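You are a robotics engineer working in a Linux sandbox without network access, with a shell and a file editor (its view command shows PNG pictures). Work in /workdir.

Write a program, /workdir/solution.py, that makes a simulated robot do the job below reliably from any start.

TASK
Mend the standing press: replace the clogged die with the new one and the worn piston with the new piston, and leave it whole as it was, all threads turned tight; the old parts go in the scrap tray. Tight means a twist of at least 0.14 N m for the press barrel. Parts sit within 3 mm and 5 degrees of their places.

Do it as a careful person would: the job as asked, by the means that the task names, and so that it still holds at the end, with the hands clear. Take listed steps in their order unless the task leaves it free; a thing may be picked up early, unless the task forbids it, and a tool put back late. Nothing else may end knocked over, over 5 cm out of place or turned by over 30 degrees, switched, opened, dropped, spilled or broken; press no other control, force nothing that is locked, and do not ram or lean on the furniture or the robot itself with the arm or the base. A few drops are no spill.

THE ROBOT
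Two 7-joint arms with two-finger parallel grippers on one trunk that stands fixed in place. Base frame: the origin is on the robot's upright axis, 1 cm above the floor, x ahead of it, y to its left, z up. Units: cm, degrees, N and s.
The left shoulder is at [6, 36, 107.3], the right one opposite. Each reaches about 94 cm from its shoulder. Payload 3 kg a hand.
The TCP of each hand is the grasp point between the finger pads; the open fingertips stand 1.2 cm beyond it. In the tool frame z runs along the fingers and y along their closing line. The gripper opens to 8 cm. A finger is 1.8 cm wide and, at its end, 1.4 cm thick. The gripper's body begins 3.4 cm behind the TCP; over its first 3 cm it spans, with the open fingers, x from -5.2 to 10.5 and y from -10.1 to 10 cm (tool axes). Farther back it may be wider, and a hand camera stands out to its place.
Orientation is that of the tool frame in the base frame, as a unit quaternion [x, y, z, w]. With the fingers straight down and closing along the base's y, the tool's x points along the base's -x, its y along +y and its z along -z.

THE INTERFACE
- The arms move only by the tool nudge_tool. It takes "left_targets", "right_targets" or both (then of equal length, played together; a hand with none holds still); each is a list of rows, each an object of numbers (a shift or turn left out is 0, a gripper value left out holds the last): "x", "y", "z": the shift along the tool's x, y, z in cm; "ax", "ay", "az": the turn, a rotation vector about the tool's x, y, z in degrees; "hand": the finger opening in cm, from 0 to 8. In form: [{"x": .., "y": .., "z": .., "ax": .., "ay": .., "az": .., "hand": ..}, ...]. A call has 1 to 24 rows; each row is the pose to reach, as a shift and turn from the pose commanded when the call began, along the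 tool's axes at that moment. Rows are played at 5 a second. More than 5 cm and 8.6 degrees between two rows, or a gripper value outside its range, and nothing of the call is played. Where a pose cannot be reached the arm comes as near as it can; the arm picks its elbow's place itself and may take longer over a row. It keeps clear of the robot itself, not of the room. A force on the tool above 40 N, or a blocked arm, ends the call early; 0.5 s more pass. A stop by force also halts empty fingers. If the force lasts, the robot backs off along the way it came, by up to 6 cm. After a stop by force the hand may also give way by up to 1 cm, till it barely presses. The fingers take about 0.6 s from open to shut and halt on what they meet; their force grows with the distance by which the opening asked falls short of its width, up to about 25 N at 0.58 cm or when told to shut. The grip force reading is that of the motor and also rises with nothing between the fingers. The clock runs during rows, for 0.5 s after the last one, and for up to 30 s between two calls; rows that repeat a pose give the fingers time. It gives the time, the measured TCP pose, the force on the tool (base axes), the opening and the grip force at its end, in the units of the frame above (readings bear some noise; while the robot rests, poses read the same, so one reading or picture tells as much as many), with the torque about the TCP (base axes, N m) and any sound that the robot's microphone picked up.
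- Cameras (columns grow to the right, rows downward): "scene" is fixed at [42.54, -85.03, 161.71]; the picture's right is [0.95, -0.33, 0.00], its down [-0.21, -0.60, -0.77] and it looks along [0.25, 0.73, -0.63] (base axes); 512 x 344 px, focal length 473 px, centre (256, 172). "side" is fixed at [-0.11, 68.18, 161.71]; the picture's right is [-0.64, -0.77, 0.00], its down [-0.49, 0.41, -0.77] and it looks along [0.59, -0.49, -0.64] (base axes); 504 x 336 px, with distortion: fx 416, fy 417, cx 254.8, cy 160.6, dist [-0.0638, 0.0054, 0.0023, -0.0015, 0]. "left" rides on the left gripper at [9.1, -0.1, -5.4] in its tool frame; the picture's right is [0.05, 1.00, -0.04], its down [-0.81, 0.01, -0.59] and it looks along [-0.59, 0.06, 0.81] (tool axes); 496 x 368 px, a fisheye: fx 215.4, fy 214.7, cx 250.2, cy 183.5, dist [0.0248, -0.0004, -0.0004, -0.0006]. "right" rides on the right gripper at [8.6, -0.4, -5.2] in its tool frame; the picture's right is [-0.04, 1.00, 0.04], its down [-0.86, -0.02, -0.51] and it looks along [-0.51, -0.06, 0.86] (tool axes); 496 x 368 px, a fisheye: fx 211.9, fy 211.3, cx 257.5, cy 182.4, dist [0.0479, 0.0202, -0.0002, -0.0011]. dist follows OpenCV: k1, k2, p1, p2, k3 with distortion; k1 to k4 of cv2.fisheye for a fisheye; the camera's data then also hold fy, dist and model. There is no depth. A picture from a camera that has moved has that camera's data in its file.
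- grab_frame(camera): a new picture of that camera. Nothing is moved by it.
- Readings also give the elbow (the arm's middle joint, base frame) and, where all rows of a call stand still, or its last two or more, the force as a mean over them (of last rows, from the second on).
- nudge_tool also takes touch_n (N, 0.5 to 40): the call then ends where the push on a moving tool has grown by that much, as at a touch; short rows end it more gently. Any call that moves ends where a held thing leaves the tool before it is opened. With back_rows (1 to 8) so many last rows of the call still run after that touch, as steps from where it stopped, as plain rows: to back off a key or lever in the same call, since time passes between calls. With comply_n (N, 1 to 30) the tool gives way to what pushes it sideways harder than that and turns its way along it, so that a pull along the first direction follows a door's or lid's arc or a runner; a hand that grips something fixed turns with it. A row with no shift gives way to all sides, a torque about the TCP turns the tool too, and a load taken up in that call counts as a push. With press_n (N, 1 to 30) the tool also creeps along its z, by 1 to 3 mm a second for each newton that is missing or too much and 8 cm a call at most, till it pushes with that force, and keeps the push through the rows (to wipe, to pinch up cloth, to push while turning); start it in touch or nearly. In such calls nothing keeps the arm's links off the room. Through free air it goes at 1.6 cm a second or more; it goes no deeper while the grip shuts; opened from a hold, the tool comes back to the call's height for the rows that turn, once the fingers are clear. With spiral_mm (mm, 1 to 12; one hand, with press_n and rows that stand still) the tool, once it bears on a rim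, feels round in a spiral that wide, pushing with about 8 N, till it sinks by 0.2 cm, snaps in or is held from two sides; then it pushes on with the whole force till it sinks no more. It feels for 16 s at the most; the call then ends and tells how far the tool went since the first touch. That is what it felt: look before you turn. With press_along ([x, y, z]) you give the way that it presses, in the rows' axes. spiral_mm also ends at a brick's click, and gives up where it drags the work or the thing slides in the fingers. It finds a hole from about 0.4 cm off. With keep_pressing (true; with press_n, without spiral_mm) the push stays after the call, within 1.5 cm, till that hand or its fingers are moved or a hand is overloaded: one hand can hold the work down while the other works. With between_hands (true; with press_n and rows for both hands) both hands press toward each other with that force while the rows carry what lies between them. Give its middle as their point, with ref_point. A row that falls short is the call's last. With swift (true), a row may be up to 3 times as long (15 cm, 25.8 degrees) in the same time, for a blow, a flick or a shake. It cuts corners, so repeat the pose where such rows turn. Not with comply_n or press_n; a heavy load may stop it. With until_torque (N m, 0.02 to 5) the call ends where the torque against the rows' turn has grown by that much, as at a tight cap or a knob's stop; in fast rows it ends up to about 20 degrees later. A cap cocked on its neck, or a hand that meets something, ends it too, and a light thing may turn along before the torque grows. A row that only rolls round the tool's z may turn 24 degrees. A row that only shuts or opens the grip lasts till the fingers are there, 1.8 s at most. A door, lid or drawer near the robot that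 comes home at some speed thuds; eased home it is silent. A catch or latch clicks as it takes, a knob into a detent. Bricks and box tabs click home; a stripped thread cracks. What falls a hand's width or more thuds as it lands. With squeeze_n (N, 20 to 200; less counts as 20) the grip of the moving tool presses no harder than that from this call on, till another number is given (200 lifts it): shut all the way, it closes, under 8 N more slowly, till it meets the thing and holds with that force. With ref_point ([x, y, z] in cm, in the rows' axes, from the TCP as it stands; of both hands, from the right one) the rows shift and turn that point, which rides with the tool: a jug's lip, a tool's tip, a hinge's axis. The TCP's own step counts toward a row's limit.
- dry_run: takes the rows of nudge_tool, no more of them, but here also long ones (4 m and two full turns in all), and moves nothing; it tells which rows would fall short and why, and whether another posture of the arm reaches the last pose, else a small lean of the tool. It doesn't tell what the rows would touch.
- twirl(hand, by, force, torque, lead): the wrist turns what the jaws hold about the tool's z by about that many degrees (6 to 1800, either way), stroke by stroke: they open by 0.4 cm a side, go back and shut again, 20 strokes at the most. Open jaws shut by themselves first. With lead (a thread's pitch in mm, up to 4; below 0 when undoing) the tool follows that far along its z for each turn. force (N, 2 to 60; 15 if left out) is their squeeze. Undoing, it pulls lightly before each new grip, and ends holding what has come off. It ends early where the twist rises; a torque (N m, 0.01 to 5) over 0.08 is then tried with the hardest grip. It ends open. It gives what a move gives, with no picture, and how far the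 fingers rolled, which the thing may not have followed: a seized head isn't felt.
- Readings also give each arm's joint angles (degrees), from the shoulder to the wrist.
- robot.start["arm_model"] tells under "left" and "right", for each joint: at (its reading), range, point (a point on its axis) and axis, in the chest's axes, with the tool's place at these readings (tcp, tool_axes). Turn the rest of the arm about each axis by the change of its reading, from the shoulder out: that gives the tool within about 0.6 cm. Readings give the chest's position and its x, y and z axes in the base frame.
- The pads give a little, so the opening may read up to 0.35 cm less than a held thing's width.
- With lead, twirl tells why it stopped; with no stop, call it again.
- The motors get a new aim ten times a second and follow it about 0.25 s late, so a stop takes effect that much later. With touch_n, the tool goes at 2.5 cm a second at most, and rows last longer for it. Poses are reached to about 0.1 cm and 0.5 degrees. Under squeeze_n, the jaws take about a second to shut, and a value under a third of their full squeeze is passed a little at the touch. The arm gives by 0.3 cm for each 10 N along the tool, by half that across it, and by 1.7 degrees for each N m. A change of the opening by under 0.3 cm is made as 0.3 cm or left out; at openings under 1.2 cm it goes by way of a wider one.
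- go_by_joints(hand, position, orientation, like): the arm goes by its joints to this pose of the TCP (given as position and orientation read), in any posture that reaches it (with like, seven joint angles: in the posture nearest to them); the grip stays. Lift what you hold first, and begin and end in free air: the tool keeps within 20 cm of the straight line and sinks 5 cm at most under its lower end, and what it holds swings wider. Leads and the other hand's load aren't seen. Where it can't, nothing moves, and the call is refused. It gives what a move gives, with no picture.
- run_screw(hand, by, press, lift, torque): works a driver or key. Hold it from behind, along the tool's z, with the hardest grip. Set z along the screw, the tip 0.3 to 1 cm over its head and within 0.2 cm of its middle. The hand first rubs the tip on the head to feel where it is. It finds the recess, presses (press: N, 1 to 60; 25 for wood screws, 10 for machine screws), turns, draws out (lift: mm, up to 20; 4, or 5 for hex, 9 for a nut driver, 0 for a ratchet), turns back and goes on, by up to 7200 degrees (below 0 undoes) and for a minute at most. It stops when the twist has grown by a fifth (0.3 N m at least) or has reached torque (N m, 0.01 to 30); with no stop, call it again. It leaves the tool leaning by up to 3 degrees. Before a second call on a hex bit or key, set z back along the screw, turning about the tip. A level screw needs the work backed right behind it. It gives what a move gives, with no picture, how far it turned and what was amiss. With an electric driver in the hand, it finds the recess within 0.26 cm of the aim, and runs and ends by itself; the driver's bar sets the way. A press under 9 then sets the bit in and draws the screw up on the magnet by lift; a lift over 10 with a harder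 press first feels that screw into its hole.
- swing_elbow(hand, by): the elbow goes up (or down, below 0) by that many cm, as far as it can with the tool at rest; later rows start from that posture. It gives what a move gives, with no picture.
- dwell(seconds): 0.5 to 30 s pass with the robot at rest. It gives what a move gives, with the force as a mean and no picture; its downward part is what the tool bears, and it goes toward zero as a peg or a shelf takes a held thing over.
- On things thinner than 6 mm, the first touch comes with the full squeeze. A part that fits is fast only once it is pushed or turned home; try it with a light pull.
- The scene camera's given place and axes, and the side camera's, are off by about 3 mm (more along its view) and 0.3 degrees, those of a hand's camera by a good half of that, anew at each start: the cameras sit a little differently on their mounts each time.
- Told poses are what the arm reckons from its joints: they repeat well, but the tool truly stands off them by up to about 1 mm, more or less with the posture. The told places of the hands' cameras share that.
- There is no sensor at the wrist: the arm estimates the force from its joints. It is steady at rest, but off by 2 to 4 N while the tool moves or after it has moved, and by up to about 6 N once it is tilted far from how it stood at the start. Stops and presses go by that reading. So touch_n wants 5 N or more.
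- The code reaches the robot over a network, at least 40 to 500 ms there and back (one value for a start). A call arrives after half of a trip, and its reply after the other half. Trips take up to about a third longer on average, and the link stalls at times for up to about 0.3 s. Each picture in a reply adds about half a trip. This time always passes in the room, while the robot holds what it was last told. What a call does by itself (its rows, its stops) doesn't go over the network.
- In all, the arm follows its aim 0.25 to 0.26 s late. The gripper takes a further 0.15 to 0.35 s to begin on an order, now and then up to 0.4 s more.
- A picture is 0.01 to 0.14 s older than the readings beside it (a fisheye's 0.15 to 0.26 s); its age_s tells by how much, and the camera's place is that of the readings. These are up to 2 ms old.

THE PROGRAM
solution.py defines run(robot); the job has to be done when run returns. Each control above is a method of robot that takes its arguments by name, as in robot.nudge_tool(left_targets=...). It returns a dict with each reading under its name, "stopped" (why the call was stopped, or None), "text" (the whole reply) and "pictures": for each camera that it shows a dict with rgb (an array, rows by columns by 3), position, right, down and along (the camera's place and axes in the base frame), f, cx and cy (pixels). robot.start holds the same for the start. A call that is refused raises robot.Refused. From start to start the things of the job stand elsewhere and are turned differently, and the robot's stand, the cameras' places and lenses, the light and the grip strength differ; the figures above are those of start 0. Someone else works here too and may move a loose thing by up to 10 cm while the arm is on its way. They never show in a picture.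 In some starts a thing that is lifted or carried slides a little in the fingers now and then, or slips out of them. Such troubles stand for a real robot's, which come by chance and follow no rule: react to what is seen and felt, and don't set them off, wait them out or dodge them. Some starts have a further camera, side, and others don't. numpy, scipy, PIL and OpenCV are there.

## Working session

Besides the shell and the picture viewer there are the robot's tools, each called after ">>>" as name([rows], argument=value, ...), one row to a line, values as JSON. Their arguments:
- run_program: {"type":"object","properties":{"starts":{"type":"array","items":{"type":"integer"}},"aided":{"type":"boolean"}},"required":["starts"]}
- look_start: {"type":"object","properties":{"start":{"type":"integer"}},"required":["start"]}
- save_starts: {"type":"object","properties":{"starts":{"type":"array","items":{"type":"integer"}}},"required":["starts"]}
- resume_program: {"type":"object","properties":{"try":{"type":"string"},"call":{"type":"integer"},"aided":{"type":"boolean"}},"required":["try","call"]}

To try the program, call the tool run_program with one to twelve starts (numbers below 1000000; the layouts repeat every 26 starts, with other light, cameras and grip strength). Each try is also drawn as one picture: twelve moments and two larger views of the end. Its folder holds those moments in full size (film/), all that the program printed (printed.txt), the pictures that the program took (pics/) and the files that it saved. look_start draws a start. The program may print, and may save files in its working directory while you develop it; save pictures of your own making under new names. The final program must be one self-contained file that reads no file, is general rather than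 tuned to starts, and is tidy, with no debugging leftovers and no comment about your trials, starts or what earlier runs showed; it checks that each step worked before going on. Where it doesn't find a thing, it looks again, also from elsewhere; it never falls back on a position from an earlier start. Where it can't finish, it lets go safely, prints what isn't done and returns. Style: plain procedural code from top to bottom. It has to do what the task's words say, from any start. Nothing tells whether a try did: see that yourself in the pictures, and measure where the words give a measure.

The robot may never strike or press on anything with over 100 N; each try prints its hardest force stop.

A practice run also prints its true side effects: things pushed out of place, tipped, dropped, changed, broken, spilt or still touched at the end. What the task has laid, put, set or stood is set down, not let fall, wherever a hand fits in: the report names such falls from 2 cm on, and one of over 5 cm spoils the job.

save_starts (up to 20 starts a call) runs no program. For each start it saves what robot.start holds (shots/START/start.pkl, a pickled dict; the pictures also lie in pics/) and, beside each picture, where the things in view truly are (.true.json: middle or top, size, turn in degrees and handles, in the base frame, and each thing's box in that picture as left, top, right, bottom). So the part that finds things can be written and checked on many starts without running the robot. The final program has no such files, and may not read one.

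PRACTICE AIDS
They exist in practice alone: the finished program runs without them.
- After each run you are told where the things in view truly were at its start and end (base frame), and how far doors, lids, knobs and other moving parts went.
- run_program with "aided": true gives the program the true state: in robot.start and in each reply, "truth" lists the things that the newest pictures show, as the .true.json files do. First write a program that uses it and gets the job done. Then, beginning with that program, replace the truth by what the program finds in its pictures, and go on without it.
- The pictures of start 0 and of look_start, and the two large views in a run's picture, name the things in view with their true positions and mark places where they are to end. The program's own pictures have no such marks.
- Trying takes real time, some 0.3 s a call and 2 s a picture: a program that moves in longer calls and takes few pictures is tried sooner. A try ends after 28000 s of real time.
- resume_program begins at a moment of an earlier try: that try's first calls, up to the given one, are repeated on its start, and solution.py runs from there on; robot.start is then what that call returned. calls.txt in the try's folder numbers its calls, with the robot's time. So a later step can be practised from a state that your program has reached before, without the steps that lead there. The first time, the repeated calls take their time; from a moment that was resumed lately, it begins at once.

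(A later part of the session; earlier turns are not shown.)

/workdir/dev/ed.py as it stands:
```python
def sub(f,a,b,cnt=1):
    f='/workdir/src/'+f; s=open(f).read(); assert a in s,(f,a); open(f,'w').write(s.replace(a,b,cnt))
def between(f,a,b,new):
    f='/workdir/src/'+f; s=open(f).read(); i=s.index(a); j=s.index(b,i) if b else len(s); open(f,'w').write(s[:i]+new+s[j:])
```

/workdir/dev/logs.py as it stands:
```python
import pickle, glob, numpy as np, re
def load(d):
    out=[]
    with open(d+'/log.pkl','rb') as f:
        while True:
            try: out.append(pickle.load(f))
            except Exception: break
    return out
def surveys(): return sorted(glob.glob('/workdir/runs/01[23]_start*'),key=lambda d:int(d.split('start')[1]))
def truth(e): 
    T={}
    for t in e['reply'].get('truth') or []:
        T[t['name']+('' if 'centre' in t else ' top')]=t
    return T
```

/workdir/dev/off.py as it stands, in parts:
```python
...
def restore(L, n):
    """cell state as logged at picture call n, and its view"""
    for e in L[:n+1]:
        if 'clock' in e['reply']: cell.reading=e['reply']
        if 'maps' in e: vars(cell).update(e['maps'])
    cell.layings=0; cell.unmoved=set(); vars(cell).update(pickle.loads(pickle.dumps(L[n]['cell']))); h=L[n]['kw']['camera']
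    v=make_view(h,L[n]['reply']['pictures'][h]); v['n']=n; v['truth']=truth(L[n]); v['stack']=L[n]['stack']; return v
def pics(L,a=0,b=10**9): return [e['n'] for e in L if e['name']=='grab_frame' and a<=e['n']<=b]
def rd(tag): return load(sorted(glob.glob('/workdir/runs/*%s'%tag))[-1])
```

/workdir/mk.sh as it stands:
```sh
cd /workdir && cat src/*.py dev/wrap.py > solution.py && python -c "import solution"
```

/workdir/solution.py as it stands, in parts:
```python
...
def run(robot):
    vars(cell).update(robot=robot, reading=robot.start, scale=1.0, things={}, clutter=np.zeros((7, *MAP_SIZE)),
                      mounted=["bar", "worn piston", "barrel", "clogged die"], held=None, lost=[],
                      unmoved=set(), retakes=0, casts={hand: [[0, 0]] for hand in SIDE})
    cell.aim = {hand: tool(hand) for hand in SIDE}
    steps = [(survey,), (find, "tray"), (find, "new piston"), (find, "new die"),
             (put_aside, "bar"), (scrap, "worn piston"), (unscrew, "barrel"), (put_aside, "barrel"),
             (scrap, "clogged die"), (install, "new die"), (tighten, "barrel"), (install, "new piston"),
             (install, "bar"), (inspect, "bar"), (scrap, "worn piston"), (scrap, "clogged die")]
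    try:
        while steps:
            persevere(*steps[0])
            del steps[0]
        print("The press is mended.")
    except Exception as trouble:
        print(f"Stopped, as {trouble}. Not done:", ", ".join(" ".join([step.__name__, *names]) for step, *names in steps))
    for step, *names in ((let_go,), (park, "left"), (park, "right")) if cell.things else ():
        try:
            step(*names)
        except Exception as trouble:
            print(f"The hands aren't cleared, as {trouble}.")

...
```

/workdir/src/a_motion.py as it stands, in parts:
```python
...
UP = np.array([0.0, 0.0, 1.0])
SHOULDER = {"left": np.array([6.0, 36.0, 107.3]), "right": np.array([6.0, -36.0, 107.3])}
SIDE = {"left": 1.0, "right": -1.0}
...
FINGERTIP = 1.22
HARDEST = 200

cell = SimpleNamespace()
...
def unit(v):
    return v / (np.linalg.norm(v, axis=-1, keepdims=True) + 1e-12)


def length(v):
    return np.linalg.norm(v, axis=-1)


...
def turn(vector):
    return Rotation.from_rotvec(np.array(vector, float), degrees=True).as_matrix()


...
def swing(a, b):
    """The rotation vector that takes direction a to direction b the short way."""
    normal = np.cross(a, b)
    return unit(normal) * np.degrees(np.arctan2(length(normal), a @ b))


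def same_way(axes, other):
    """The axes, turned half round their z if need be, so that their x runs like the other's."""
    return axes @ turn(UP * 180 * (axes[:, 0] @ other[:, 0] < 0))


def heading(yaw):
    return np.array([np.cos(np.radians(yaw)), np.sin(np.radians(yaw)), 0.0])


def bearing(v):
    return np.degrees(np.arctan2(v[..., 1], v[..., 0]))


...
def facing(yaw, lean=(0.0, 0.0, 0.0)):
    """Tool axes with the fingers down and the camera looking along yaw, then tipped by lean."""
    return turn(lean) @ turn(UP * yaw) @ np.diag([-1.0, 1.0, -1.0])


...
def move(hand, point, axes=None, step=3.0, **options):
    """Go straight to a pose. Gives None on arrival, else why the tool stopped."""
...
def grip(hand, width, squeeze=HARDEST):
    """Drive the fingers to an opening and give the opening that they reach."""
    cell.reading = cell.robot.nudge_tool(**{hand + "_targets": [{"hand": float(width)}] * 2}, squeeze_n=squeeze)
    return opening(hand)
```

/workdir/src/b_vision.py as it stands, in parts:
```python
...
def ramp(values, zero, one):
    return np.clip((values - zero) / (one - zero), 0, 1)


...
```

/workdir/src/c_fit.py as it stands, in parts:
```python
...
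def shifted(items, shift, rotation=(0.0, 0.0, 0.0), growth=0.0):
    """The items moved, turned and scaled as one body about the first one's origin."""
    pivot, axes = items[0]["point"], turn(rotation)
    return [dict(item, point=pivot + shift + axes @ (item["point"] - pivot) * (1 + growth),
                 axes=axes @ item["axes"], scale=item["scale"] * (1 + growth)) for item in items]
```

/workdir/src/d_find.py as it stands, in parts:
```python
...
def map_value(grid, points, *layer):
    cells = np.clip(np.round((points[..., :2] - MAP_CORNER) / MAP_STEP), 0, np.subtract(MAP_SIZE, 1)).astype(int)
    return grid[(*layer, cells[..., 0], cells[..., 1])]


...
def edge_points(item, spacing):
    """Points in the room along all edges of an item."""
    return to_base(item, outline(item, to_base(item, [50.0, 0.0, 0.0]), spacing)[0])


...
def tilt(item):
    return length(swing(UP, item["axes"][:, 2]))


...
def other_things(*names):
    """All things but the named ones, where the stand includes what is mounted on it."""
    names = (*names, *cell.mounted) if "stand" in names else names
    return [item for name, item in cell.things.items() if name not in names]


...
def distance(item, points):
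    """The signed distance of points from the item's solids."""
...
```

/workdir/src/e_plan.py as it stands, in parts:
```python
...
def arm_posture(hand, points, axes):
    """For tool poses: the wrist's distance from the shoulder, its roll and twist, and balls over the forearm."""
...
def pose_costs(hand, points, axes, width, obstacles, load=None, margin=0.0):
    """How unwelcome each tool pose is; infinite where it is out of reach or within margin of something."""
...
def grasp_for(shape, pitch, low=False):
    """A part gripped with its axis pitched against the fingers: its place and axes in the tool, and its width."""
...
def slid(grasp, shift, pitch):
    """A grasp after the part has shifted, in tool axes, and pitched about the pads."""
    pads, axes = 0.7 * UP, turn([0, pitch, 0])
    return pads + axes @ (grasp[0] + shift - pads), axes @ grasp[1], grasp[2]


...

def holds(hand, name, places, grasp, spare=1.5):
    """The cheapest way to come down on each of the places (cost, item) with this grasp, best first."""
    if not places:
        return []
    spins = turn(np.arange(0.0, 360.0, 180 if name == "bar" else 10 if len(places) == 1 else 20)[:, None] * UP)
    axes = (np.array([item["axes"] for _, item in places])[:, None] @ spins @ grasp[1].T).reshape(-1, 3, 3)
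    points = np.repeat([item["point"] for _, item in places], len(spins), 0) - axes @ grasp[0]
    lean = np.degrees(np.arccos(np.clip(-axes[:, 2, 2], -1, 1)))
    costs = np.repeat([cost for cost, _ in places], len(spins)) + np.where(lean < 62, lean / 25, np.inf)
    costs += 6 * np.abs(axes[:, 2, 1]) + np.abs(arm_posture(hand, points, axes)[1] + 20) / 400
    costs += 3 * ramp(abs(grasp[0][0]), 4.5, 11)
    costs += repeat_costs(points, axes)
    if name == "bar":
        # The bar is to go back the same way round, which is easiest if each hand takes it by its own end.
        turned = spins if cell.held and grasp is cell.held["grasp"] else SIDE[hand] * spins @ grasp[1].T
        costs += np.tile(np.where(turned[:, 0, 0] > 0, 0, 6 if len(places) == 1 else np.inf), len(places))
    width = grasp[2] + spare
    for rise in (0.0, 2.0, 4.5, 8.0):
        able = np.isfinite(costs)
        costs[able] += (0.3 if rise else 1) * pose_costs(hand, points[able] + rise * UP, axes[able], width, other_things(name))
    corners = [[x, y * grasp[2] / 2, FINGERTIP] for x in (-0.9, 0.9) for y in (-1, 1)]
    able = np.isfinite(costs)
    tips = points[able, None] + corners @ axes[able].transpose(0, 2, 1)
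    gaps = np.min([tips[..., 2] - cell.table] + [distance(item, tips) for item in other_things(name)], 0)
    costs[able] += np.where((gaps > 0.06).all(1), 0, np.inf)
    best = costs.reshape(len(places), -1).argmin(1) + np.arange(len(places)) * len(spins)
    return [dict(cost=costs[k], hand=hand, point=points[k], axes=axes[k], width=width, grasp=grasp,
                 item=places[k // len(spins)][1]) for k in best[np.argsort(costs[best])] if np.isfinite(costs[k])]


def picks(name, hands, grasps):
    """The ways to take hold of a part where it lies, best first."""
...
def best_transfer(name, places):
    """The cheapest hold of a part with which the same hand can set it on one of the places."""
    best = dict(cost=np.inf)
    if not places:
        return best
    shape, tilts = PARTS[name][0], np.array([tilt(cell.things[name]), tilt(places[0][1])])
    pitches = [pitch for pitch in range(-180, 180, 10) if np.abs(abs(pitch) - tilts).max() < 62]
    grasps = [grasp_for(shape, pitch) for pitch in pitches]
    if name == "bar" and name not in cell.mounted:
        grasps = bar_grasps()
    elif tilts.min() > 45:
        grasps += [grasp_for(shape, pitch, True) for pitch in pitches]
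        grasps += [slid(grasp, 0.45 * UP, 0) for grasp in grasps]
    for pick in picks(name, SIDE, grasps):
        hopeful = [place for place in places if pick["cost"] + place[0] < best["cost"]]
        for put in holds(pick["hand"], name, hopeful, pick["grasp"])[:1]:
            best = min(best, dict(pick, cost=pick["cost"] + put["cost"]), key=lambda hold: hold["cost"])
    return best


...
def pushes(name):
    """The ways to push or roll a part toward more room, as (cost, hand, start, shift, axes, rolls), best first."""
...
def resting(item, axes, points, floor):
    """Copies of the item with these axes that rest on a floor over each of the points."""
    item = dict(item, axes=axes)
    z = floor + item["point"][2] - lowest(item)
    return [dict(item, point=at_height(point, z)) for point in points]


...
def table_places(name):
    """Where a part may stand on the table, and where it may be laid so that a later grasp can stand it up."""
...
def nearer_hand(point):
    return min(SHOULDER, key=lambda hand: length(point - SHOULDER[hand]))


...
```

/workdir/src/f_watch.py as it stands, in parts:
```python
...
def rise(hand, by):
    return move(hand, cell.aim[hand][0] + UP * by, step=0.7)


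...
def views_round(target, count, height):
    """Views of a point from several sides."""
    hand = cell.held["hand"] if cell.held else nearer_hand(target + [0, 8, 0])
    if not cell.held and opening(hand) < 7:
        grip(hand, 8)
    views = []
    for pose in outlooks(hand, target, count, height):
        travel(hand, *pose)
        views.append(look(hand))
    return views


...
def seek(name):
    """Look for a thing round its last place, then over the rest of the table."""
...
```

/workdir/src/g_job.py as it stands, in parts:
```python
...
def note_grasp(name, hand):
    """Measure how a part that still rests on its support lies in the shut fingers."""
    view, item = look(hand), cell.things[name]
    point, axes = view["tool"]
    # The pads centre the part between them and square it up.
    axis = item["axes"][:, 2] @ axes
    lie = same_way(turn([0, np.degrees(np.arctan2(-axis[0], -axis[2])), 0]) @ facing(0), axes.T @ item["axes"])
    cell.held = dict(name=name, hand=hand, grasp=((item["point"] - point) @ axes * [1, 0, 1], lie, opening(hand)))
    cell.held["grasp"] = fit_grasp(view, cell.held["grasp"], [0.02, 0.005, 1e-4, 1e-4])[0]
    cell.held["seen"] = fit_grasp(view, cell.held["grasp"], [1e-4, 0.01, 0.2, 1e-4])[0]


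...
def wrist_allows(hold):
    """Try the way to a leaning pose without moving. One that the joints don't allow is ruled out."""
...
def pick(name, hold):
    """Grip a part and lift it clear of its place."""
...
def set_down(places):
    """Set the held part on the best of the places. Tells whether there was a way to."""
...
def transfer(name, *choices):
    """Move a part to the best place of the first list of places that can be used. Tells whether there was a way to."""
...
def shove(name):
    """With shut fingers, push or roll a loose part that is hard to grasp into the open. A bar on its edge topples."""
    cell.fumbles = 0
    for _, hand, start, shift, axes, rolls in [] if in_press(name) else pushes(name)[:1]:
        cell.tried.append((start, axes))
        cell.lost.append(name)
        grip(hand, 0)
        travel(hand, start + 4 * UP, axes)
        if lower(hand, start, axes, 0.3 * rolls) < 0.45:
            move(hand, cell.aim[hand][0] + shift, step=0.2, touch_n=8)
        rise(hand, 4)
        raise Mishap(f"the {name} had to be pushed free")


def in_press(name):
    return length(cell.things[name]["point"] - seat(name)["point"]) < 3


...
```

```bash
cd /workdir && cat dev/drop2.py; python - <<'E'
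exec(open('/workdir/dev/ed.py').read())
sub('a_motion.py','HARDEST = 200\n','WIDEST = 8.0\nHARDEST = 200\n')
sub('a_motion.py','''    cell.reading = cell.robot.nudge_tool(**{hand + "_targets": [{"hand": float(width)}] * 2}, squeeze_n=squeeze)
''','''    rows = [{"hand": min(float(width), WIDEST)}] * 2
    cell.reading = cell.robot.nudge_tool(**{hand + "_targets": rows}, squeeze_n=squeeze)
''')
sub('f_watch.py','grip(hand, 8)','grip(hand, WIDEST)')
sub('e_plan.py','''    costs += 3 * ramp(abs(grasp[0][0]), 4.5, 11)
''','''    costs += 3 * ramp(abs(grasp[0][0]), 4.5, 11) + 6 * ramp(grasp[2], 6, WIDEST)
''')
sub('e_plan.py','    width = grasp[2] + spare\n','    width = min(grasp[2] + spare, WIDEST)\n')
sub('e_plan.py','''        grasps += [slid(grasp, 0.45 * UP, 0) for grasp in grasps]
''','''        grasps += [slid(grasp, 0.45 * UP, 0) for grasp in grasps] + end_grasps() * (shape == "piston")
''')
sub('e_plan.py','''def holds(hand''','''def end_grasps():
    """Grasps of a lying piston between its two ends, for one that lies far out or beside something."""
    return [(depth * UP, turn([90, 0, 0]), 7.0 * cell.scale) for depth in (0.3, 0.65)]


def holds(hand''')
sub('g_job.py','''    lie = same_way(turn([0, np.degrees(np.arctan2(-axis[0], -axis[2])), 0]) @ facing(0), axes.T @ item["axes"])
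''','''    tip = [90 * np.sign(axis[1]), 0, 0] if abs(axis[1]) > 0.9 else [0, np.degrees(np.arctan2(-axis[0], -axis[2])), 0]
    lie = same_way(turn(tip) @ facing(0), axes.T @ item["axes"])
''')
E
python - <<'E'
exec(open('dev/off.py').read())
print((turn([90,0,0])@facing(0))[:,2])
import time
def s(h):
    st,roll,tw,_,_=arm_posture(h['hand'],h['point'][None],h['axes'][None])
    return '%s%.0f,%.0f l%.0f r%.0f w%.0f s%.1f g%.1f c%.1f'%(h['hand'][0].upper(),*h['point'][:2],length(swing(-UP,h['axes'][:,2])),roll[0],tw[0],st[0],h['grasp'][2],h['cost'])
L=rd('030_start281'); name='new piston'
for yaw,x in ((62,92.3),(90,92.3),(45,92.3),(30,92.3),(120,92.3),(242,92.3),(90,90),(45,90),(45,88),(90,88),(90,86)):
    restore(L,571); cell.held=None; cell.tried=[]; cell.layings=[]; t=time.time()
    cell.things[name]=resting(cell.things[name],turn(UP*yaw)@turn([0,87,0]),[np.array([x,39.85,0])],cell.table)[0]
    out=[]
    for k in range(4):
        ch=table_places(name); ways=[best_transfer(name,p) for p in ch]
        costs=[w['cost']+(2+2*len(cell.layings))*r for r,w in enumerate(ways)]
        if np.isinf(min(costs)): out.append('NO WAY %d'%len(pushes(name))); break
        r=np.argmin(costs); w=ways[r]; cell.layings+=[cell.things[name]]*r; put=[h for p in ch for h in holds(w['hand'],name,p,w['grasp'])[:1]][0]
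        out.append('[%.0f %.0f] '%tuple(costs)+s(w)+' > '+s(put)); cell.things[name]=put['item']
        if tilt(put['item'])<1: break
    print(yaw,x,len(out),out[0],'%.0fs'%(time.time()-t),flush=True)
E
```

```text
# ---- development only: my own drops over the seats
_fly_move, _seen = move, set()
def move(hand, point, axes=None, **o):
    caller = _sys._getframe(1).f_code.co_name
    if tuple(cell.robot.start['left_position']) in [(48.99, 24.22, 108.0), (52.87, 23.34, 114.05), (50.02, 32.51, 113.85)]:
        def fly(): return _fly_move(hand, point, axes, **o)
        return fly() if caller == 'fly' else _move(hand, point, axes, **o)
    if _state['rng'] is None: _state['rng'] = np.random.default_rng(int(cell.robot.start['pictures']['left']['rgb'].sum()))
    rng = _state['rng']; key = (caller, carried(hand))
    if caller in ('draw_out', 'mate') and key not in _seen and carried(hand):
        _seen.add(key)
        if rng.random() < 0.4:
            p, A = cell.aim[hand]; p = p + (rng.uniform(0.2, 1) if caller == 'draw_out' else 1) * (point - p)
            _move(hand, p, A); grip(hand, 5); _move(hand, p + 3 * UP, A); grip(hand, 0); look(hand)
            t = PX.T.get({'bar': 'press bar', 'barrel': 'press barrel'}.get(carried(hand), carried(hand)))
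            print('DROPPED', carried(hand), caller, t and (to_own(cell.things['stand'], np.array(t['centre'])), t['tilt']))
            raise Mishap('dropped')
    return _move(hand, point, axes, **o)
[ 0.  1. -0.]
62 92.3 1 NO WAY 0 9s
90 92.3 1 NO WAY 0 9s
45 92.3 1 NO WAY 0 9s
30 92.3 2 [inf 33] L90,39 l43 r-98 w54 s69.5 g2.3 c30.7 > L61,4 l42 r-20 w10 s70.0 g2.3 c11.4 12s
120 92.3 2 [inf 18] L91,42 l21 r-64 w3 s70.9 g3.0 c16.4 > L59,3 l8 r-62 w-13 s53.8 g3.0 c8.6 12s
242 92.3 1 NO WAY 0 8s
90 90 2 [inf 17] L90,43 l21 r72 w-11 s70.6 g3.0 c15.0 > L61,34 l8 r-45 w12 s49.6 g3.0 c8.9 12s
45 90 2 [inf 25] L89,39 l20 r-153 w-15 s70.4 g2.3 c22.8 > L60,-2 l2 r-43 w2 s58.7 g2.3 c8.3 12s
45 88 2 [inf 16] L87,39 l20 r-155 w-18 s68.5 g2.3 c13.6 > L60,-2 l2 r-43 w2 s58.7 g2.3 c8.3 12s
90 88 2 [inf 14] L88,43 l10 r87 w2 s71.0 g3.0 c12.1 > L61,34 l2 r-62 w-4 s47.6 g3.0 c8.7 11s
90 86 2 [inf 13] L86,43 l10 r88 w3 s69.0 g3.0 c10.8 > L61,34 l2 r-62 w-4 s47.6 g3.0 c8.7 13s
```

```bash
cd /workdir && python - <<'E'
exec(open('/workdir/dev/ed.py').read())
sub('e_plan.py','[(depth * UP, turn([90, 0, 0]), 7.0 * cell.scale) for depth in (0.3, 0.65)]','[(depth * UP, turn([tip, 0, 0]), 7.0 * cell.scale) for depth in (0.3, 0.7) for tip in (-90, 90)]')
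E
python - <<'E'
exec(open('dev/off.py').read())
L=rd('030_start281'); name='new piston'
restore(L,571); cell.held=None; cell.tried=[]; cell.layings=[]
it=cell.things[name]; print(cell.scale,cell.table,it['point'])
for g in end_grasps():
    for sp in range(0,360,10):
        A=(it['axes']@turn(UP*sp)@g[1].T)[None]; p=it['point']-A@g[0]
        lean=length(swing(-UP,A[0,:,2]))
        st,roll,tw,_,_=arm_posture('left',p,A)
        if lean<62 and st[0]<72.5:
            tips=p[:,None]+[[x,y*g[2]/2,FINGERTIP] for x in (-.9,.9) for y in(-1,1)]@A.transpose(0,2,1)
            print(g[0][2],g[1][1,2].round(),'l%.0f s%.1f r%.0f w%.0f'%(lean,st[0],roll[0],tw[0]),[pose_costs('left',p+r*UP,A,8,other_things(name))[0].round(1).item() for r in (0,2,4.5,8)],(tips[...,2].min()-cell.table).round(2))
E
```

```text
0.9864930291034045 73.17057851781445 [92.31 39.86 74.62]
0.3 1.0 l60 s70.8 r-116 w-85 [inf, inf, inf, 9.9] 0.11
0.3 1.0 l50 s70.8 r-94 w-63 [inf, inf, inf, 7.1] 0.06
0.3 1.0 l40 s70.9 r-70 w-39 [inf, inf, 3.4, 3.1] 0.06
0.3 1.0 l30 s71.7 r-50 w-19 [inf, inf, 3.2, 3.0] 0.1
0.3 -1.0 l60 s70.8 r-296 w-85 [inf, inf, inf, inf] 0.11
0.3 -1.0 l50 s70.8 r-274 w-63 [inf, inf, inf, inf] 0.06
0.3 -1.0 l40 s70.9 r-250 w-39 [inf, inf, inf, inf] 0.06
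0.3 -1.0 l30 s71.7 r-230 w-19 [inf, inf, inf, inf] 0.1
0.7 1.0 l60 s70.5 r-118 w-86 [inf, inf, inf, 10.0] 0.31
0.7 1.0 l50 s70.6 r-95 w-64 [inf, inf, 9.8, 7.1] 0.32
0.7 1.0 l40 s70.7 r-71 w-40 [inf, inf, 3.3, 3.0] 0.37
0.7 1.0 l30 s71.4 r-51 w-20 [inf, 3.5, 3.1, 2.9] 0.45
0.7 -1.0 l60 s70.5 r-298 w-86 [inf, inf, inf, inf] 0.31
0.7 -1.0 l50 s70.6 r-275 w-64 [inf, inf, inf, inf] 0.32
0.7 -1.0 l40 s70.7 r-251 w-40 [inf, inf, inf, inf] 0.37
0.7 -1.0 l30 s71.4 r-231 w-20 [inf, inf, inf, inf] 0.45
```

```bash
cd /workdir && cat > dev/t_end.py <<'E'
exec(open('dev/off.py').read())
name='new piston'; R=[]
for tag in sys.argv[1:]:
    L=rd(tag); P=pics(L); n=[n for n in P if L[n]['stack'][0]=='tighten'][-1]
    restore(L,n); cell.held=None; cell.tried=[]; cell.layings=[]; rng=np.random.default_rng(int(tag[-3:]))
    a,b=cell.things[name]['point'],cell.things['stand']['point']
    def free(it):
        E=edge_points(it,.5)
        return min(distance(o,E).min() for o in other_things(name))>0.05 and map_value(cell.clutter,E,0).max()==0 and map_value(cell.top,E).all()
    for k in range(25):
        while True:
            it=resting(cell.things[name],turn(UP*rng.uniform(0,360))@turn([0,87,0]),[a+rng.uniform()*(b-a)+np.r_[rng.normal(0,4,2),0]],cell.table)[0]
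            if free(it): break
        way=unit(np.cross(it['axes'][:,2],UP))*rng.choice([-1,1])
        for _ in range(int(rng.exponential(8)/.2)):
            nx=shifted([it],.2*way)[0]
            if not free(nx): break
            it=nx
        cell.things[name]=it
        pitches=[p for p in range(-180,180,10) if abs(abs(p)-87)<62]
        g=[grasp_for('piston',p,low) for p in pitches for low in (False,True)]; g+=[slid(x,.45*UP,0) for x in g]
        c=[min([h['cost'] for h in picks(name,SIDE,G)],default=99) for G in (g,end_grasps())]
        R.append(c)
        if c[0]>15: print(tag[-3:],it['point'][:2].round(),np.round(c),len(pushes(name)) if c[0]>20 else '',end=' | ',flush=True)
R=np.array(R); print(); print(len(R),(R[:,0]>20).mean(),(R.min(1)>20).mean(),(R[:,0]>90).mean(),(R.min(1)>90).mean(),(R[:,1]<R[:,0]).mean())
E
python dev/t_end.py 030_start276 030_start277 030_start278 030_start279 030_start280 > /tmp/a.txt & python dev/t_end.py 030_start281 030_start282 030_start283 030_start284 030_start285 > /tmp/b.txt; wait; cat /tmp/a.txt /tmp/b.txt
```

```text
276 [69. 12.] [99.  9.] 12 | 276 [67. 10.] [99 99] 5 | 276 [68. 11.] [99 99] 5 | 276 [66.  3.] [99 99] 0 | 276 [73. 13.] [99 99] 24 | 276 [66. -2.] [99 99] 0 | 276 [67.  3.] [99 99] 0 | 277 [75. 21.] [99 99] 3 | 277 [72. 23.] [99 99] 0 | 278 [63.  4.] [99 99] 4 | 278 [67. 11.] [99 99] 0 | 278 [68. 22.] [99.  4.] 11 | 278 [71. 18.] [99 99] 17 | 278 [67. 11.] [99 99] 0 | 278 [73. 21.] [99.  3.] 29 | 279 [95. 18.] [99 99] 0 | 279 [71.  8.] [99 99] 0 | 279 [73.  8.] [99 99] 0 | 279 [70. 16.] [99 99] 0 | 279 [72. 10.] [99 99] 0 | 279 [87. 17.] [99 99] 6 | 279 [76.  6.] [99 99] 7 | 279 [79. 14.] [99 99] 2 | 279 [79. 16.] [99 99] 5 | 279 [76. 13.] [99 99] 2 | 279 [73. 10.] [99 99] 0 | 279 [95.  9.] [99 99] 0 | 280 [74.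 21.] [19. 99.]  | 280 [88. 11.] [99 99] 0 | 280 [81. 19.] [22. 23.] 28 | 280 [74. 20.] [99 99] 2 | 280 [74. 19.] [99 99] 2 | 280 [75. 18.] [99 99] 0 | 280 [83. 10.] [20. 99.]  | 280 [85. 20.] [19. 99.]  | 280 [85. 27.] [23. 23.] 17 | 
125 0.264 0.24 0.248 0.224 0.064
281 [80. 28.] [99. 14.] 8 | 281 [89. 22.] [99 99] 0 | 281 [80. 26.] [99 99] 1 | 281 [80. 30.] [99.  4.] 23 | 281 [84. 10.] [99 99] 0 | 281 [90. 32.] [17. 99.]  | 281 [79. 22.] [99 99] 0 | 281 [86. 21.] [99. 18.] 0 | 281 [81. 15.] [99 99] 0 | 282 [71. -7.] [99 99] 0 | 282 [70. -6.] [99 99] 0 | 282 [92.  3.] [99 99] 0 | 282 [72. -4.] [99 99] 0 | 282 [93.  9.] [99 99] 0 | 283 [62. 16.] [99 99] 0 | 283 [63. 22.] [99 99] 0 | 283 [60. 20.] [99 99] 0 | 283 [63. 15.] [99 99] 0 | 283 [58. 14.] [99 99] 0 | 283 [64. 21.] [99 99] 4 | 283 [54. 19.] [99 99] 4 | 284 [67. 12.] [99 99] 0 | 284 [67.  9.] [99 99] 0 | 284 [63. 21.] [99. 10.] 0 | 284 [61.  7.] [99 99] 0 | 284 [63.  9.] [99 99] 0 | 284 [68.  8.] [99 99] 0 | 284 [66. 10.] [99 99] 0 | 284 [64. 21.] [99. 12.] 1 | 285 [60. 56.] [22. 11.] 74 | 285 [67. 33.] [99 99] 0 | 285 [69. 32.] [99 99] 0 | 285 [60. 56.] [22. 15.] 102 | 
125 0.256 0.2 0.24 0.2 0.064
```

```bash
cd /workdir && python - <<'E'
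exec(open('/workdir/dev/ed.py').read())
between('e_plan.py','        for hand, about, lean in itertools.product(SIDE, range(0, 360, 45), (-15, 0, 15)):','            costs = np.r_[pose_costs(hand, points[:4]','''        # A part at the end of the arm's reach is wanted nearer.
        spans = np.maximum(length(track.mean(1) - SHOULDER[nearer_hand(touch)]), 88)
        cost += 5 * (spans[-1] - spans[0])
        for hand, about, lean in itertools.product(SIDE, range(0, 360, 45), range(-15, 46 if rolls else 16, 15)):
            behind, travel = (0.7 + lean / 150, 2 * far) if rolls else (2.7 if about % 180 else 1.4, far + 0.5)
            axes = np.array([facing(bearing(way) + about, lean * np.cross(UP, way))] * 9)
            start = touch - behind * way + (UP * abs(lean) / 70 - FINGERTIP * axes[0, :, 2] if rolls else FINGERTIP * UP)
            points = start + np.vstack([np.outer([8, 4.5, 2, 0.3], UP), np.outer(np.linspace(0, travel, 5), way)])
''')
E
sed -n '/^def pushes/,/^def resting/p' src/e_plan.py; cat dev/ed.py; python - <<'E'
exec(open('dev/off.py').read())
import time
L=rd('030_start281'); name='new piston'
for yaw,x in ((62,92.3),(62,91.3),(62,90.3),(45,92.3),(242,92.3),(90,93)):
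    restore(L,571); cell.held=None; cell.tried=[]; cell.layings=[]; t=time.time()
    cell.things[name]=resting(cell.things[name],turn(UP*yaw)@turn([0,87,0]),[np.array([x,39.85,0])],cell.table)[0]
    P=pushes(name); print(yaw,x,len(P),'%.0fs'%(time.time()-t), best_transfer(name,table_places(name)[1])['cost'])
    for p in P[:2]: print('   %.1f'%p[0],p[1],p[2],p[3],p[4][:,2],p[5],[a.round(1) for a in arm_posture(p[1],p[2][None],p[4][None])[:3]])
E
```

```text
def pushes(name):
    """The ways to push or roll a part toward more room, as (cost, hand, start, shift, axes, rolls), best first."""
    item, others, rim, found = cell.things[name], other_things(name), edge_points(cell.things[name], 1.0), []
    clearing = (ndimage.distance_transform_edt(cell.bare) - ndimage.distance_transform_edt(~cell.bare)) * MAP_STEP
    for touch, way, far, rolls in nudges(item):
        track = rim + np.linspace(0, far, 4)[:, None, None] * way
        rooms = np.min([distance(other, track) for other in others], 0)
        crowding = (np.clip(1 - np.minimum(rooms, map_value(clearing, track)) / 5, 0, 2) ** 2).mean(1)
        cost = 25 * (crowding[-1] - crowding[0]) + 20 * ramp(rooms.min() - min(rooms[0].min(), 0), -0.1, -0.5)
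        cost += abs(np.cross(way, touch - item["point"])[2]) / 8 + 10 * (1 - map_value(cell.top, rim + 9 * way).mean())
        # A part at the end of the arm's reach is wanted nearer.
        spans = np.maximum(length(track.mean(1) - SHOULDER[nearer_hand(touch)]), 88)
        cost += 5 * (spans[-1] - spans[0])
        for hand, about, lean in itertools.product(SIDE, range(0, 360, 45), range(-15, 46 if rolls else 16, 15)):
            behind, travel = (0.7 + lean / 150, 2 * far) if rolls else (2.7 if about % 180 else 1.4, far + 0.5)
            axes = np.array([facing(bearing(way) + about, lean * np.cross(UP, way))] * 9)
            start = touch - behind * way + (UP * abs(lean) / 70 - FINGERTIP * axes[0, :, 2] if rolls else FINGERTIP * UP)
            points = start + np.vstack([np.outer([8, 4.5, 2, 0.3], UP), np.outer(np.linspace(0, travel, 5), way)])
            costs = np.r_[pose_costs(hand, points[:4], axes[:4], 0, [item]), pose_costs(hand, points, axes, 0, others)]
            costs += 12 * ramp(map_value(cell.clutter, start, 0) + cell.table - touch[2], 0, 2) + repeat_costs(start, axes[0])
            found.append((cost + costs.max() + abs(lean) / 10, hand, start, travel * way, axes[0], rolls))
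    return sorted((push for push in found if push[0] < 16), key=lambda push: push[0])


def resting(item, axes, points, floor):
def sub(f,a,b,cnt=1):
    f='/workdir/src/'+f; s=open(f).read(); assert a in s,(f,a); open(f,'w').write(s.replace(a,b,cnt))
def between(f,a,b,new):
    f='/workdir/src/'+f; s=open(f).read(); i=s.index(a); j=s.index(b,i) if b else len(s); open(f,'w').write(s[:i]+new+s[j:])
62 92.3 3 3s inf
   -7.8 left [92.11 39.2  77.18] [-2.83  1.5   0.  ] [ 0.62 -0.33 -0.71] True [array([70.3]), array([53.8]), array([-51.1])]
   -6.1 left [92.11 39.2  77.18] [-2.83  1.5   0.  ] [ 0.62 -0.33 -0.71] True [array([70.3]), array([-36.2]), array([-51.1])]
62 91.3 15 3s 31.175100642051024
   -9.8 left [91.24 39.13 77.16] [-2.83  1.5   0.  ] [ 0.44 -0.23 -0.87] True [array([70.5]), array([-8.]), array([-22.9])]
   -9.0 left [91.24 39.13 77.16] [-2.83  1.5   0.  ] [ 0.44 -0.23 -0.87] True [array([70.5]), array([82.]), array([-22.9])]
62 90.3 22 3s 17.334650140837024
   -7.9 left [90.24 39.13 77.16] [-2.83  1.5   0.  ] [ 0.44 -0.23 -0.87] True [array([69.6]), array([79.5]), array([-25.4])]
   -7.9 left [90.24 39.13 77.16] [-2.83  1.5   0.  ] [ 0.44 -0.23 -0.87] True [array([69.6]), array([-10.5]), array([-25.4])]
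45 92.3 0 3s inf
242 92.3 15 3s inf
   -9.1 left [91.25 37.26 77.65] [-2.83  1.5   0.  ] [ 0.44 -0.23 -0.87] True [array([70.2]), array([-51.5]), array([-22.7])]
   -8.2 left [91.25 37.26 77.65] [-2.83  1.5   0.  ] [ 0.44 -0.23 -0.87] True [array([70.2]), array([-96.5]), array([-22.7])]
90 93 0 3s inf
```

```bash
cd /workdir && python - <<'E'
exec(open('/workdir/dev/ed.py').read())
between('e_plan.py','            behind, travel = (0.7 + lean','            points = start + np.vstack','''            behind, travel = (0.35 if lean else 0.7, 2 * far) if rolls else (2.7 if about % 180 else 1.4, far + 0.5)
            axes = np.array([facing(bearing(way) + about, lean * np.cross(UP, way))] * 9)
            toe = axes[0] @ (np.sign(-axes[0, 2].round(2)) * [0.9, 1.4, FINGERTIP]) if rolls else -FINGERTIP * UP
            start = touch - toe - behind * way
''')
sub('g_job.py','''    for _, hand, start, shift, axes, rolls in [] if in_press(name) else pushes(name)[:1]:
        cell.tried.append((start, axes))
''','''    for _, hand, start, shift, axes, rolls in [] if in_press(name) else pushes(name)[:4]:
        if not wrist_allows(dict(hand=hand, point=start, axes=axes)):
            continue
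        cell.tried.append((start, axes))
''')
E
python - <<'E'
exec(open('dev/off.py').read())
import time
L=rd('030_start281'); name='new piston'
for yaw,x in ((62,92.3),(45,92.3),(242,92.3),(90,93),(270,93),(120,94)):
    restore(L,571); cell.held=None; cell.tried=[]; cell.layings=[]; t=time.time()
    cell.things[name]=resting(cell.things[name],turn(UP*yaw)@turn([0,87,0]),[np.array([x,39.85,0])],cell.table)[0]
    P=pushes(name); print(yaw,x,len(P),'%.0fs'%(time.time()-t), best_transfer(name,table_places(name)[1])['cost'])
    for p in P[:2]: print('   %.1f'%p[0],p[1],p[2],p[3],p[4][:,2],p[5],[a.round(1) for a in arm_posture(p[1],p[2][None],p[4][None])[:3]])
E
```

```text
62 92.3 3 2s inf
   -9.2 left [92.72 39.28 77.69] [-2.83  1.5   0.  ] [ 0.62 -0.33 -0.71] True [array([70.6]), array([56.6]), array([-48.3])]
   -8.6 left [92.38 38.65 77.69] [-2.83  1.5   0.  ] [ 0.62 -0.33 -0.71] True [array([70.3]), array([-34.8]), array([-50.])]
45 92.3 0 3s inf
242 92.3 15 3s inf
   -8.0 left [91.45 37.15 77.67] [-2.83  1.5   0.  ] [ 0.44 -0.23 -0.87] True [array([70.4]), array([-50.9]), array([-22.2])]
   -6.1 left [93.34 40.45 77.69] [-2.83  1.5   0.  ] [ 0.62 -0.33 -0.71] True [array([71.1]), array([59.4]), array([-44.6])]
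90 93 0 3s inf
270 93 0 3s inf
120 94 5 2s inf
   -7.1 left [92.98 42.89 78.18] [-2.77 -1.6   0.  ] [ 0.61  0.35 -0.71] True [array([70.6]), array([27.2]), array([46.7])]
   -5.7 left [93.02 42.5  78.02] [-2.77 -1.6   0.  ] [ 0.61  0.35 -0.71] True [array([70.7]), array([-17.7]), array([46.6])]
```

```bash
cd /workdir && cat > dev/mk_resume.py <<'E'
# python dev/mk_resume.py tag picture_call first_step_index [extra.py]
exec(open('dev/off.py').read())
import base64, zlib, os
L=rd(sys.argv[1]); restore(L,int(sys.argv[2]))
S={k:v for k,v in vars(cell).items() if k not in('robot','reading')}
os.system('sh mk.sh'); s=open('solution.py').read()
s=s.replace("    try:\n        while steps:","    vars(cell).update(_STATE); del steps[:%s]\n    try:\n        while steps:"%sys.argv[3])
s+="\nimport base64, zlib\n_STATE=_pk.loads(zlib.decompress(base64.b64decode(%r)))\n"%base64.b64encode(zlib.compress(pickle.dumps(S)))
if len(sys.argv)>4: s+=open(sys.argv[4]).read()
open('solution.py','w').write(s); print(len(s))
E
python dev/mk_resume.py 030_start281 525 11; head -5 runs/030_start280/calls.txt
```

```text
145357
1 1.0 s nudge_tool
2 2.1 s dwell
3 2.2 s grab_frame
4 4.2 s nudge_tool
5 5.3 s dwell
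```

>>> resume_program(try="030_start281", call=527)

```text
refused: try: one of 029_start266, 030_start285, 030_start279, 030_start290, 030_start283, 030_start266, 030_start276, 030_start280, 030_start284, 030_start278, 030_start282, 030_start277
```

```bash
cd /workdir && grep -n "== install new piston" runs/030_start28[02]/out.txt runs/030_start277/out.txt | head; cat > dev/x_far.py <<'E'

_inst, _done = install, []
def install(name):
    if name == 'new piston' and not _done:
        _done.append(1)
        far = []
        for r in np.arange(83, 87.1, 0.5):
            for b in np.arange(-14, 12, 2.0):
                p = SHOULDER['left'] + r * heading(b)
                for yaw in (80, 100, 260, 280):
                    it = resting(cell.things[name], turn(UP * (b + yaw)) @ turn([0, 88, 0]), [p], cell.table)[0]
                    E = edge_points(it, 0.7)
                    if map_value(cell.bare, E).all() and min(distance(o, E).min() for o in other_things(name)) > 3: far.append((8 * (87 - r), it))
        opts = [(pk['cost'] + put['cost'], k, pk) for k, pk in enumerate(picks(name, SIDE, end_grasps())) for put in holds(pk['hand'], name, far, pk['grasp'])[:1]]
        print('STAGE', len(far), [o[:2] for o in opts])
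        pick(name, min(opts)[2]); print(set_down(far), cell.things[name]['point'])
        globals()['end_grasps'] = lambda: []
    return _inst(name)
E
```

```text
runs/030_start280/out.txt:108:503 == install new piston t796
runs/030_start282/out.txt:125:508 == install new piston t860
runs/030_start282/out.txt:140:545 == install new piston t930
runs/030_start277/out.txt:138:558 == install new piston t948
runs/030_start277/out.txt:153:597 == install new piston t1012
runs/030_start277/out.txt:162:624 == install new piston t1090
```

```bash
cd /workdir && python - <<'E'
exec(open('dev/off.py').read())
print(pics(rd('030_start280'),480,503))
E
python dev/mk_resume.py 030_start280 494 11 dev/x_far.py
```

```text
[494]
151779
```

>>> resume_program(try="030_start280", call=502)

```text
start 280: the program ran to its end; ended at 801 s after 2 calls; force stops 0; side effects: none; picture: runs/031_start280/film.png
truly, at the start (base frame, cm): press stand middle [73.1, 12.0, 81.2], turned -73.0 degrees; new die middle [72.0, 39.6, 74.5], turned -131.0 degrees; new piston middle [77.9, 33.9, 74.5], turned 87.0 degrees; press bar middle [73.1, 12.0, 87.9], turned -73.0 degrees; press barrel middle [73.1, 12.0, 81.5], turned -73.0 degrees; worn piston middle [73.1, 12.0, 83.5], turned -73.0 degrees; scrap tray top [74.6, -12.2, 73.5], turned -90.0 degrees; scrap tray middle [74.6, -12.2, 74.4], turned -90.0 degrees; folded red t-shirt middle [61.0, 56.1, 76.2], turned -78.0 degrees; spares block middle [67.6, 35.3, 74.6], turned -74.0 degrees; folded white t-shirt middle [60.7, 56.4, 74.2], turned -80.0 degrees; square tray middle [75.5, -33.7, 74.5], turned -79.0 degrees
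truly, at the end (base frame, cm): press stand middle [73.2, 12.0, 81.2], turned -73.0 degrees; new die middle [73.3, 12.0, 79.1], turned -161.0 degrees; new piston middle [77.9, 33.9, 74.5], turned 87.0 degrees; press bar middle [57.8, 19.9, 73.9], turned -63.0 degrees; press barrel middle [73.2, 12.0, 81.5], turned 41.0 degrees; clogged die middle [73.6, -11.1, 74.2], turned -50.0 degrees; worn piston middle [77.8, -13.8, 77.2], turned -160.0 degrees; scrap tray top [74.5, -12.7, 73.5], turned -90.0 degrees; folded red t-shirt middle [61.0, 56.1, 76.2], turned -78.0 degrees; folded white t-shirt middle [60.7, 56.4, 74.2], turned -80.0 degrees; spares block middle [67.5, 35.3, 74.6], turned -74.0 degrees
Stopped, as min() iterable argument is empty. Not done: install new piston, install bar, i | 3 calls 3 s
```

```bash
cd /workdir && head -3 runs/031_start280/out.txt; python - <<'E'
exec(open('dev/off.py').read())
name='new piston'
for tag in ('280','282','277','290'):
    L=rd('030_start'+tag); n=[n for n in pics(L) if L[n]['stack'][0]=='tighten'][-1]; restore(L,n); cell.tried=[]
    print(tag,n,cell.scale,[(round(h['cost'],1)) for h in picks(name,SIDE,end_grasps())], [e['n'] for e in L if e['stack'][:1]==['tighten']][-1])
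    print([ (r,sum(map_value(cell.bare,SHOULDER['left']+r*heading(b)) for b in range(-14,12,2))) for r in range(80,90,2)])
E
```

```text
STAGE 1 []
Traceback (most recent call last):
  File "solution.py", line 2003, in _p
280 494 1.0485792958621618 [] 502
[(80, np.int64(10)), (82, np.int64(7)), (84, np.int64(4)), (86, np.int64(2)), (88, np.int64(1))]
282 500 1.010784784505715 [] 507
[(80, np.int64(4)), (82, np.int64(3)), (84, np.int64(5)), (86, np.int64(5)), (88, np.int64(4))]
277 550 1.0531645271996783 [] 557
[(80, np.int64(12)), (82, np.int64(12)), (84, np.int64(13)), (86, np.int64(12)), (88, np.int64(10))]
290 472 0.9783658704701163 [] 479
[(80, np.int64(7)), (82, np.int64(7)), (84, np.int64(7)), (86, np.int64(8)), (88, np.int64(8))]
```

```bash
cd /workdir && python - <<'E'
exec(open('dev/off.py').read())
name='new piston'
for tag in ('280','282','277','290'):
    L=rd('030_start'+tag); n=[n for n in pics(L) if L[n]['stack'][0]=='tighten'][-1]; restore(L,n); cell.tried=[]
    it=cell.things[name]; print(tag,it['point'],it['axes'][:,2])
    for g in end_grasps()[:2]:
        sp=min(range(0,360,10),key=lambda sp:(it['axes']@turn(UP*sp)@g[1].T)[2,2])
        A=(it['axes']@turn(UP*sp)@g[1].T)[None]; p=it['point']-A@g[0]
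        st,roll,tw,_,_=arm_posture('left',p,A)
        print('  s%.1f r%.0f'%(st[0],roll[0]),{o:pose_costs('left',p,A,8,[cell.things[o]])[0].round(1).item() for o in ('stand','block','bar','tray')})
E
```

```text
280 [77.86 33.84 74.54] [0.97 0.22 0.06]
  s63.1 r-74 {'stand': 5.8, 'block': inf, 'bar': 3.5, 'tray': 3.5}
  s63.1 r106 {'stand': 5.8, 'block': inf, 'bar': 3.5, 'tray': 3.5}
282 [72.74 14.12 74.52] [-0.97 -0.22  0.08]
  s63.8 r119 {'stand': inf, 'block': inf, 'bar': inf, 'tray': inf}
  s63.8 r-61 {'stand': inf, 'block': inf, 'bar': inf, 'tray': inf}
277 [81.84 30.09 75.27] [ 0.32 -0.94  0.06]
  s67.7 r-160 {'stand': 0.7, 'block': inf, 'bar': 0.6, 'tray': 0.6}
  s67.7 r20 {'stand': 2.2, 'block': inf, 'bar': 0.6, 'tray': 0.6}
290 [87.38 18.66 74.87] [ 0.95 -0.29  0.06]
  s74.2 r-95 {'stand': inf, 'block': inf, 'bar': inf, 'tray': inf}
  s74.2 r85 {'stand': inf, 'block': inf, 'bar': inf, 'tray': inf}
```

```bash
cd /workdir && python - <<'E'
exec(open('/workdir/dev/ed.py').read())
sub('a_motion.py','WIDEST = 8.0\nHARDEST = 200\n','HARDEST = 200\n')
sub('a_motion.py','''    rows = [{"hand": min(float(width), WIDEST)}] * 2
    cell.reading = cell.robot.nudge_tool(**{hand + "_targets": rows}, squeeze_n=squeeze)
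''','''    cell.reading = cell.robot.nudge_tool(**{hand + "_targets": [{"hand": float(width)}] * 2}, squeeze_n=squeeze)
''')
sub('f_watch.py','grip(hand, WIDEST)','grip(hand, 8)')
sub('e_plan.py',' + 6 * ramp(grasp[2], 6, WIDEST)','')
sub('e_plan.py','    width = min(grasp[2] + spare, WIDEST)\n','    width = grasp[2] + spare\n')
sub('e_plan.py',' + end_grasps() * (shape == "piston")','')
between('e_plan.py','def end_grasps','def holds(hand','')
sub('g_job.py','''    tip = [90 * np.sign(axis[1]), 0, 0] if abs(axis[1]) > 0.9 else [0, np.degrees(np.arctan2(-axis[0], -axis[2])), 0]
    lie = same_way(turn(tip) @ facing(0), axes.T @ item["axes"])
''','''    lie = same_way(turn([0, np.degrees(np.arctan2(-axis[0], -axis[2])), 0]) @ facing(0), axes.T @ item["axes"])
''')
E
grep -n "WIDEST\|end_grasps" src/*.py
cat > dev/x_far.py <<'E'

_inst, _done = install, []
def install(name):
    if name == 'new piston' and not _done:
        _done.append(1)
        far = []
        for r in np.arange(80, 87.1, 0.5):
            for b in np.arange(-14, 12, 2.0):
                p = SHOULDER['left'] + r * heading(b)
                for yaw in (70, 80, 100, 110, 250, 260, 280, 290):
                    it = resting(cell.things[name], turn(UP * (b + yaw)) @ turn([0, 88, 0]), [p], cell.table)[0]
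                    E = edge_points(it, 0.7)
                    if map_value(cell.bare, E).mean() > 0.8 and min(distance(o, E).min() for o in other_things(name)) > 3: far.append((4 * (87 - r) + abs(b - 3) / 2, it))
        print('STAGE', len(far), transfer(name, far), cell.things[name]['point'])
        it = cell.things[name]; way = unit(np.cross(it['axes'][:, 2], UP)); way *= np.sign(way[0])
        more = (86.3 - length((it['point'] - SHOULDER['left'])[:2])) / way[0]
        A = facing(bearing(way) - 90 * 0, -20 * np.cross(UP, way)); p = it['point'] - 3.3 * way + 1.2 * UP
        grip('left', 0); travel('left', p + 4 * UP, A); move('left', p, A, step=0.5); move('left', p + (more + 0.6) * way, A, step=0.1); rise('left', 4)
        seek(name)
    return _inst(name)
E
python dev/mk_resume.py 030_start277 550 11 dev/x_far.py
```

```text
149248
```

>>> resume_program(try="030_start277", call=557)

```text
start 277: the program ran to its end; ended at 2603 s after 752 calls; force stops 0; side effects: none; picture: runs/032_start277/film.png
truly, at the start (base frame, cm): press stand middle [71.1, 15.9, 82.0], turned -74.0 degrees; new die middle [73.0, 40.2, 75.9], turned -33.0 degrees; new piston middle [81.9, 30.1, 75.3], turned -163.0 degrees; press bar middle [71.1, 15.9, 88.7], turned -74.0 degrees; press barrel middle [71.1, 15.9, 82.3], turned -74.0 degrees; worn piston middle [71.1, 15.9, 84.3], turned -74.0 degrees; scrap tray top [82.3, -5.4, 74.2], turned -72.0 degrees; scrap tray middle [82.3, -5.4, 75.2], turned -72.0 degrees; square tray middle [84.2, -29.5, 75.2], turned -77.0 degrees; folded red t-shirt middle [67.2, 59.8, 77.0], turned -76.0 degrees; spares block middle [74.8, 40.9, 75.3], turned -71.0 degrees
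truly, at the end (base frame, cm): press stand middle [71.2, 15.9, 82.0], turned -74.0 degrees; new die middle [71.2, 15.9, 79.9], turned -136.0 degrees; new piston middle [71.2, 15.9, 84.3], turned 113.0 degrees; press bar middle [71.2, 15.9, 88.7], turned -74.0 degrees; press barrel middle [71.2, 15.9, 82.3], turned 81.0 degrees; clogged die middle [78.9, -6.4, 75.0], turned -39.0 degrees; worn piston middle [86.0, -3.6, 77.9], turned -100.0 degrees; scrap tray top [82.3, -5.4, 74.2], turned -72.0 degrees; folded red t-shirt middle [67.2, 59.8, 77.0], turned -76.0 degrees; folded white t-shirt middle [66.8, 60.1, 74.9], turned -79.0 degrees; spares block middle [72.1, 40.4, 75.3], turned -80.0 degrees
The press is mended. | 753 calls 1558 s
```

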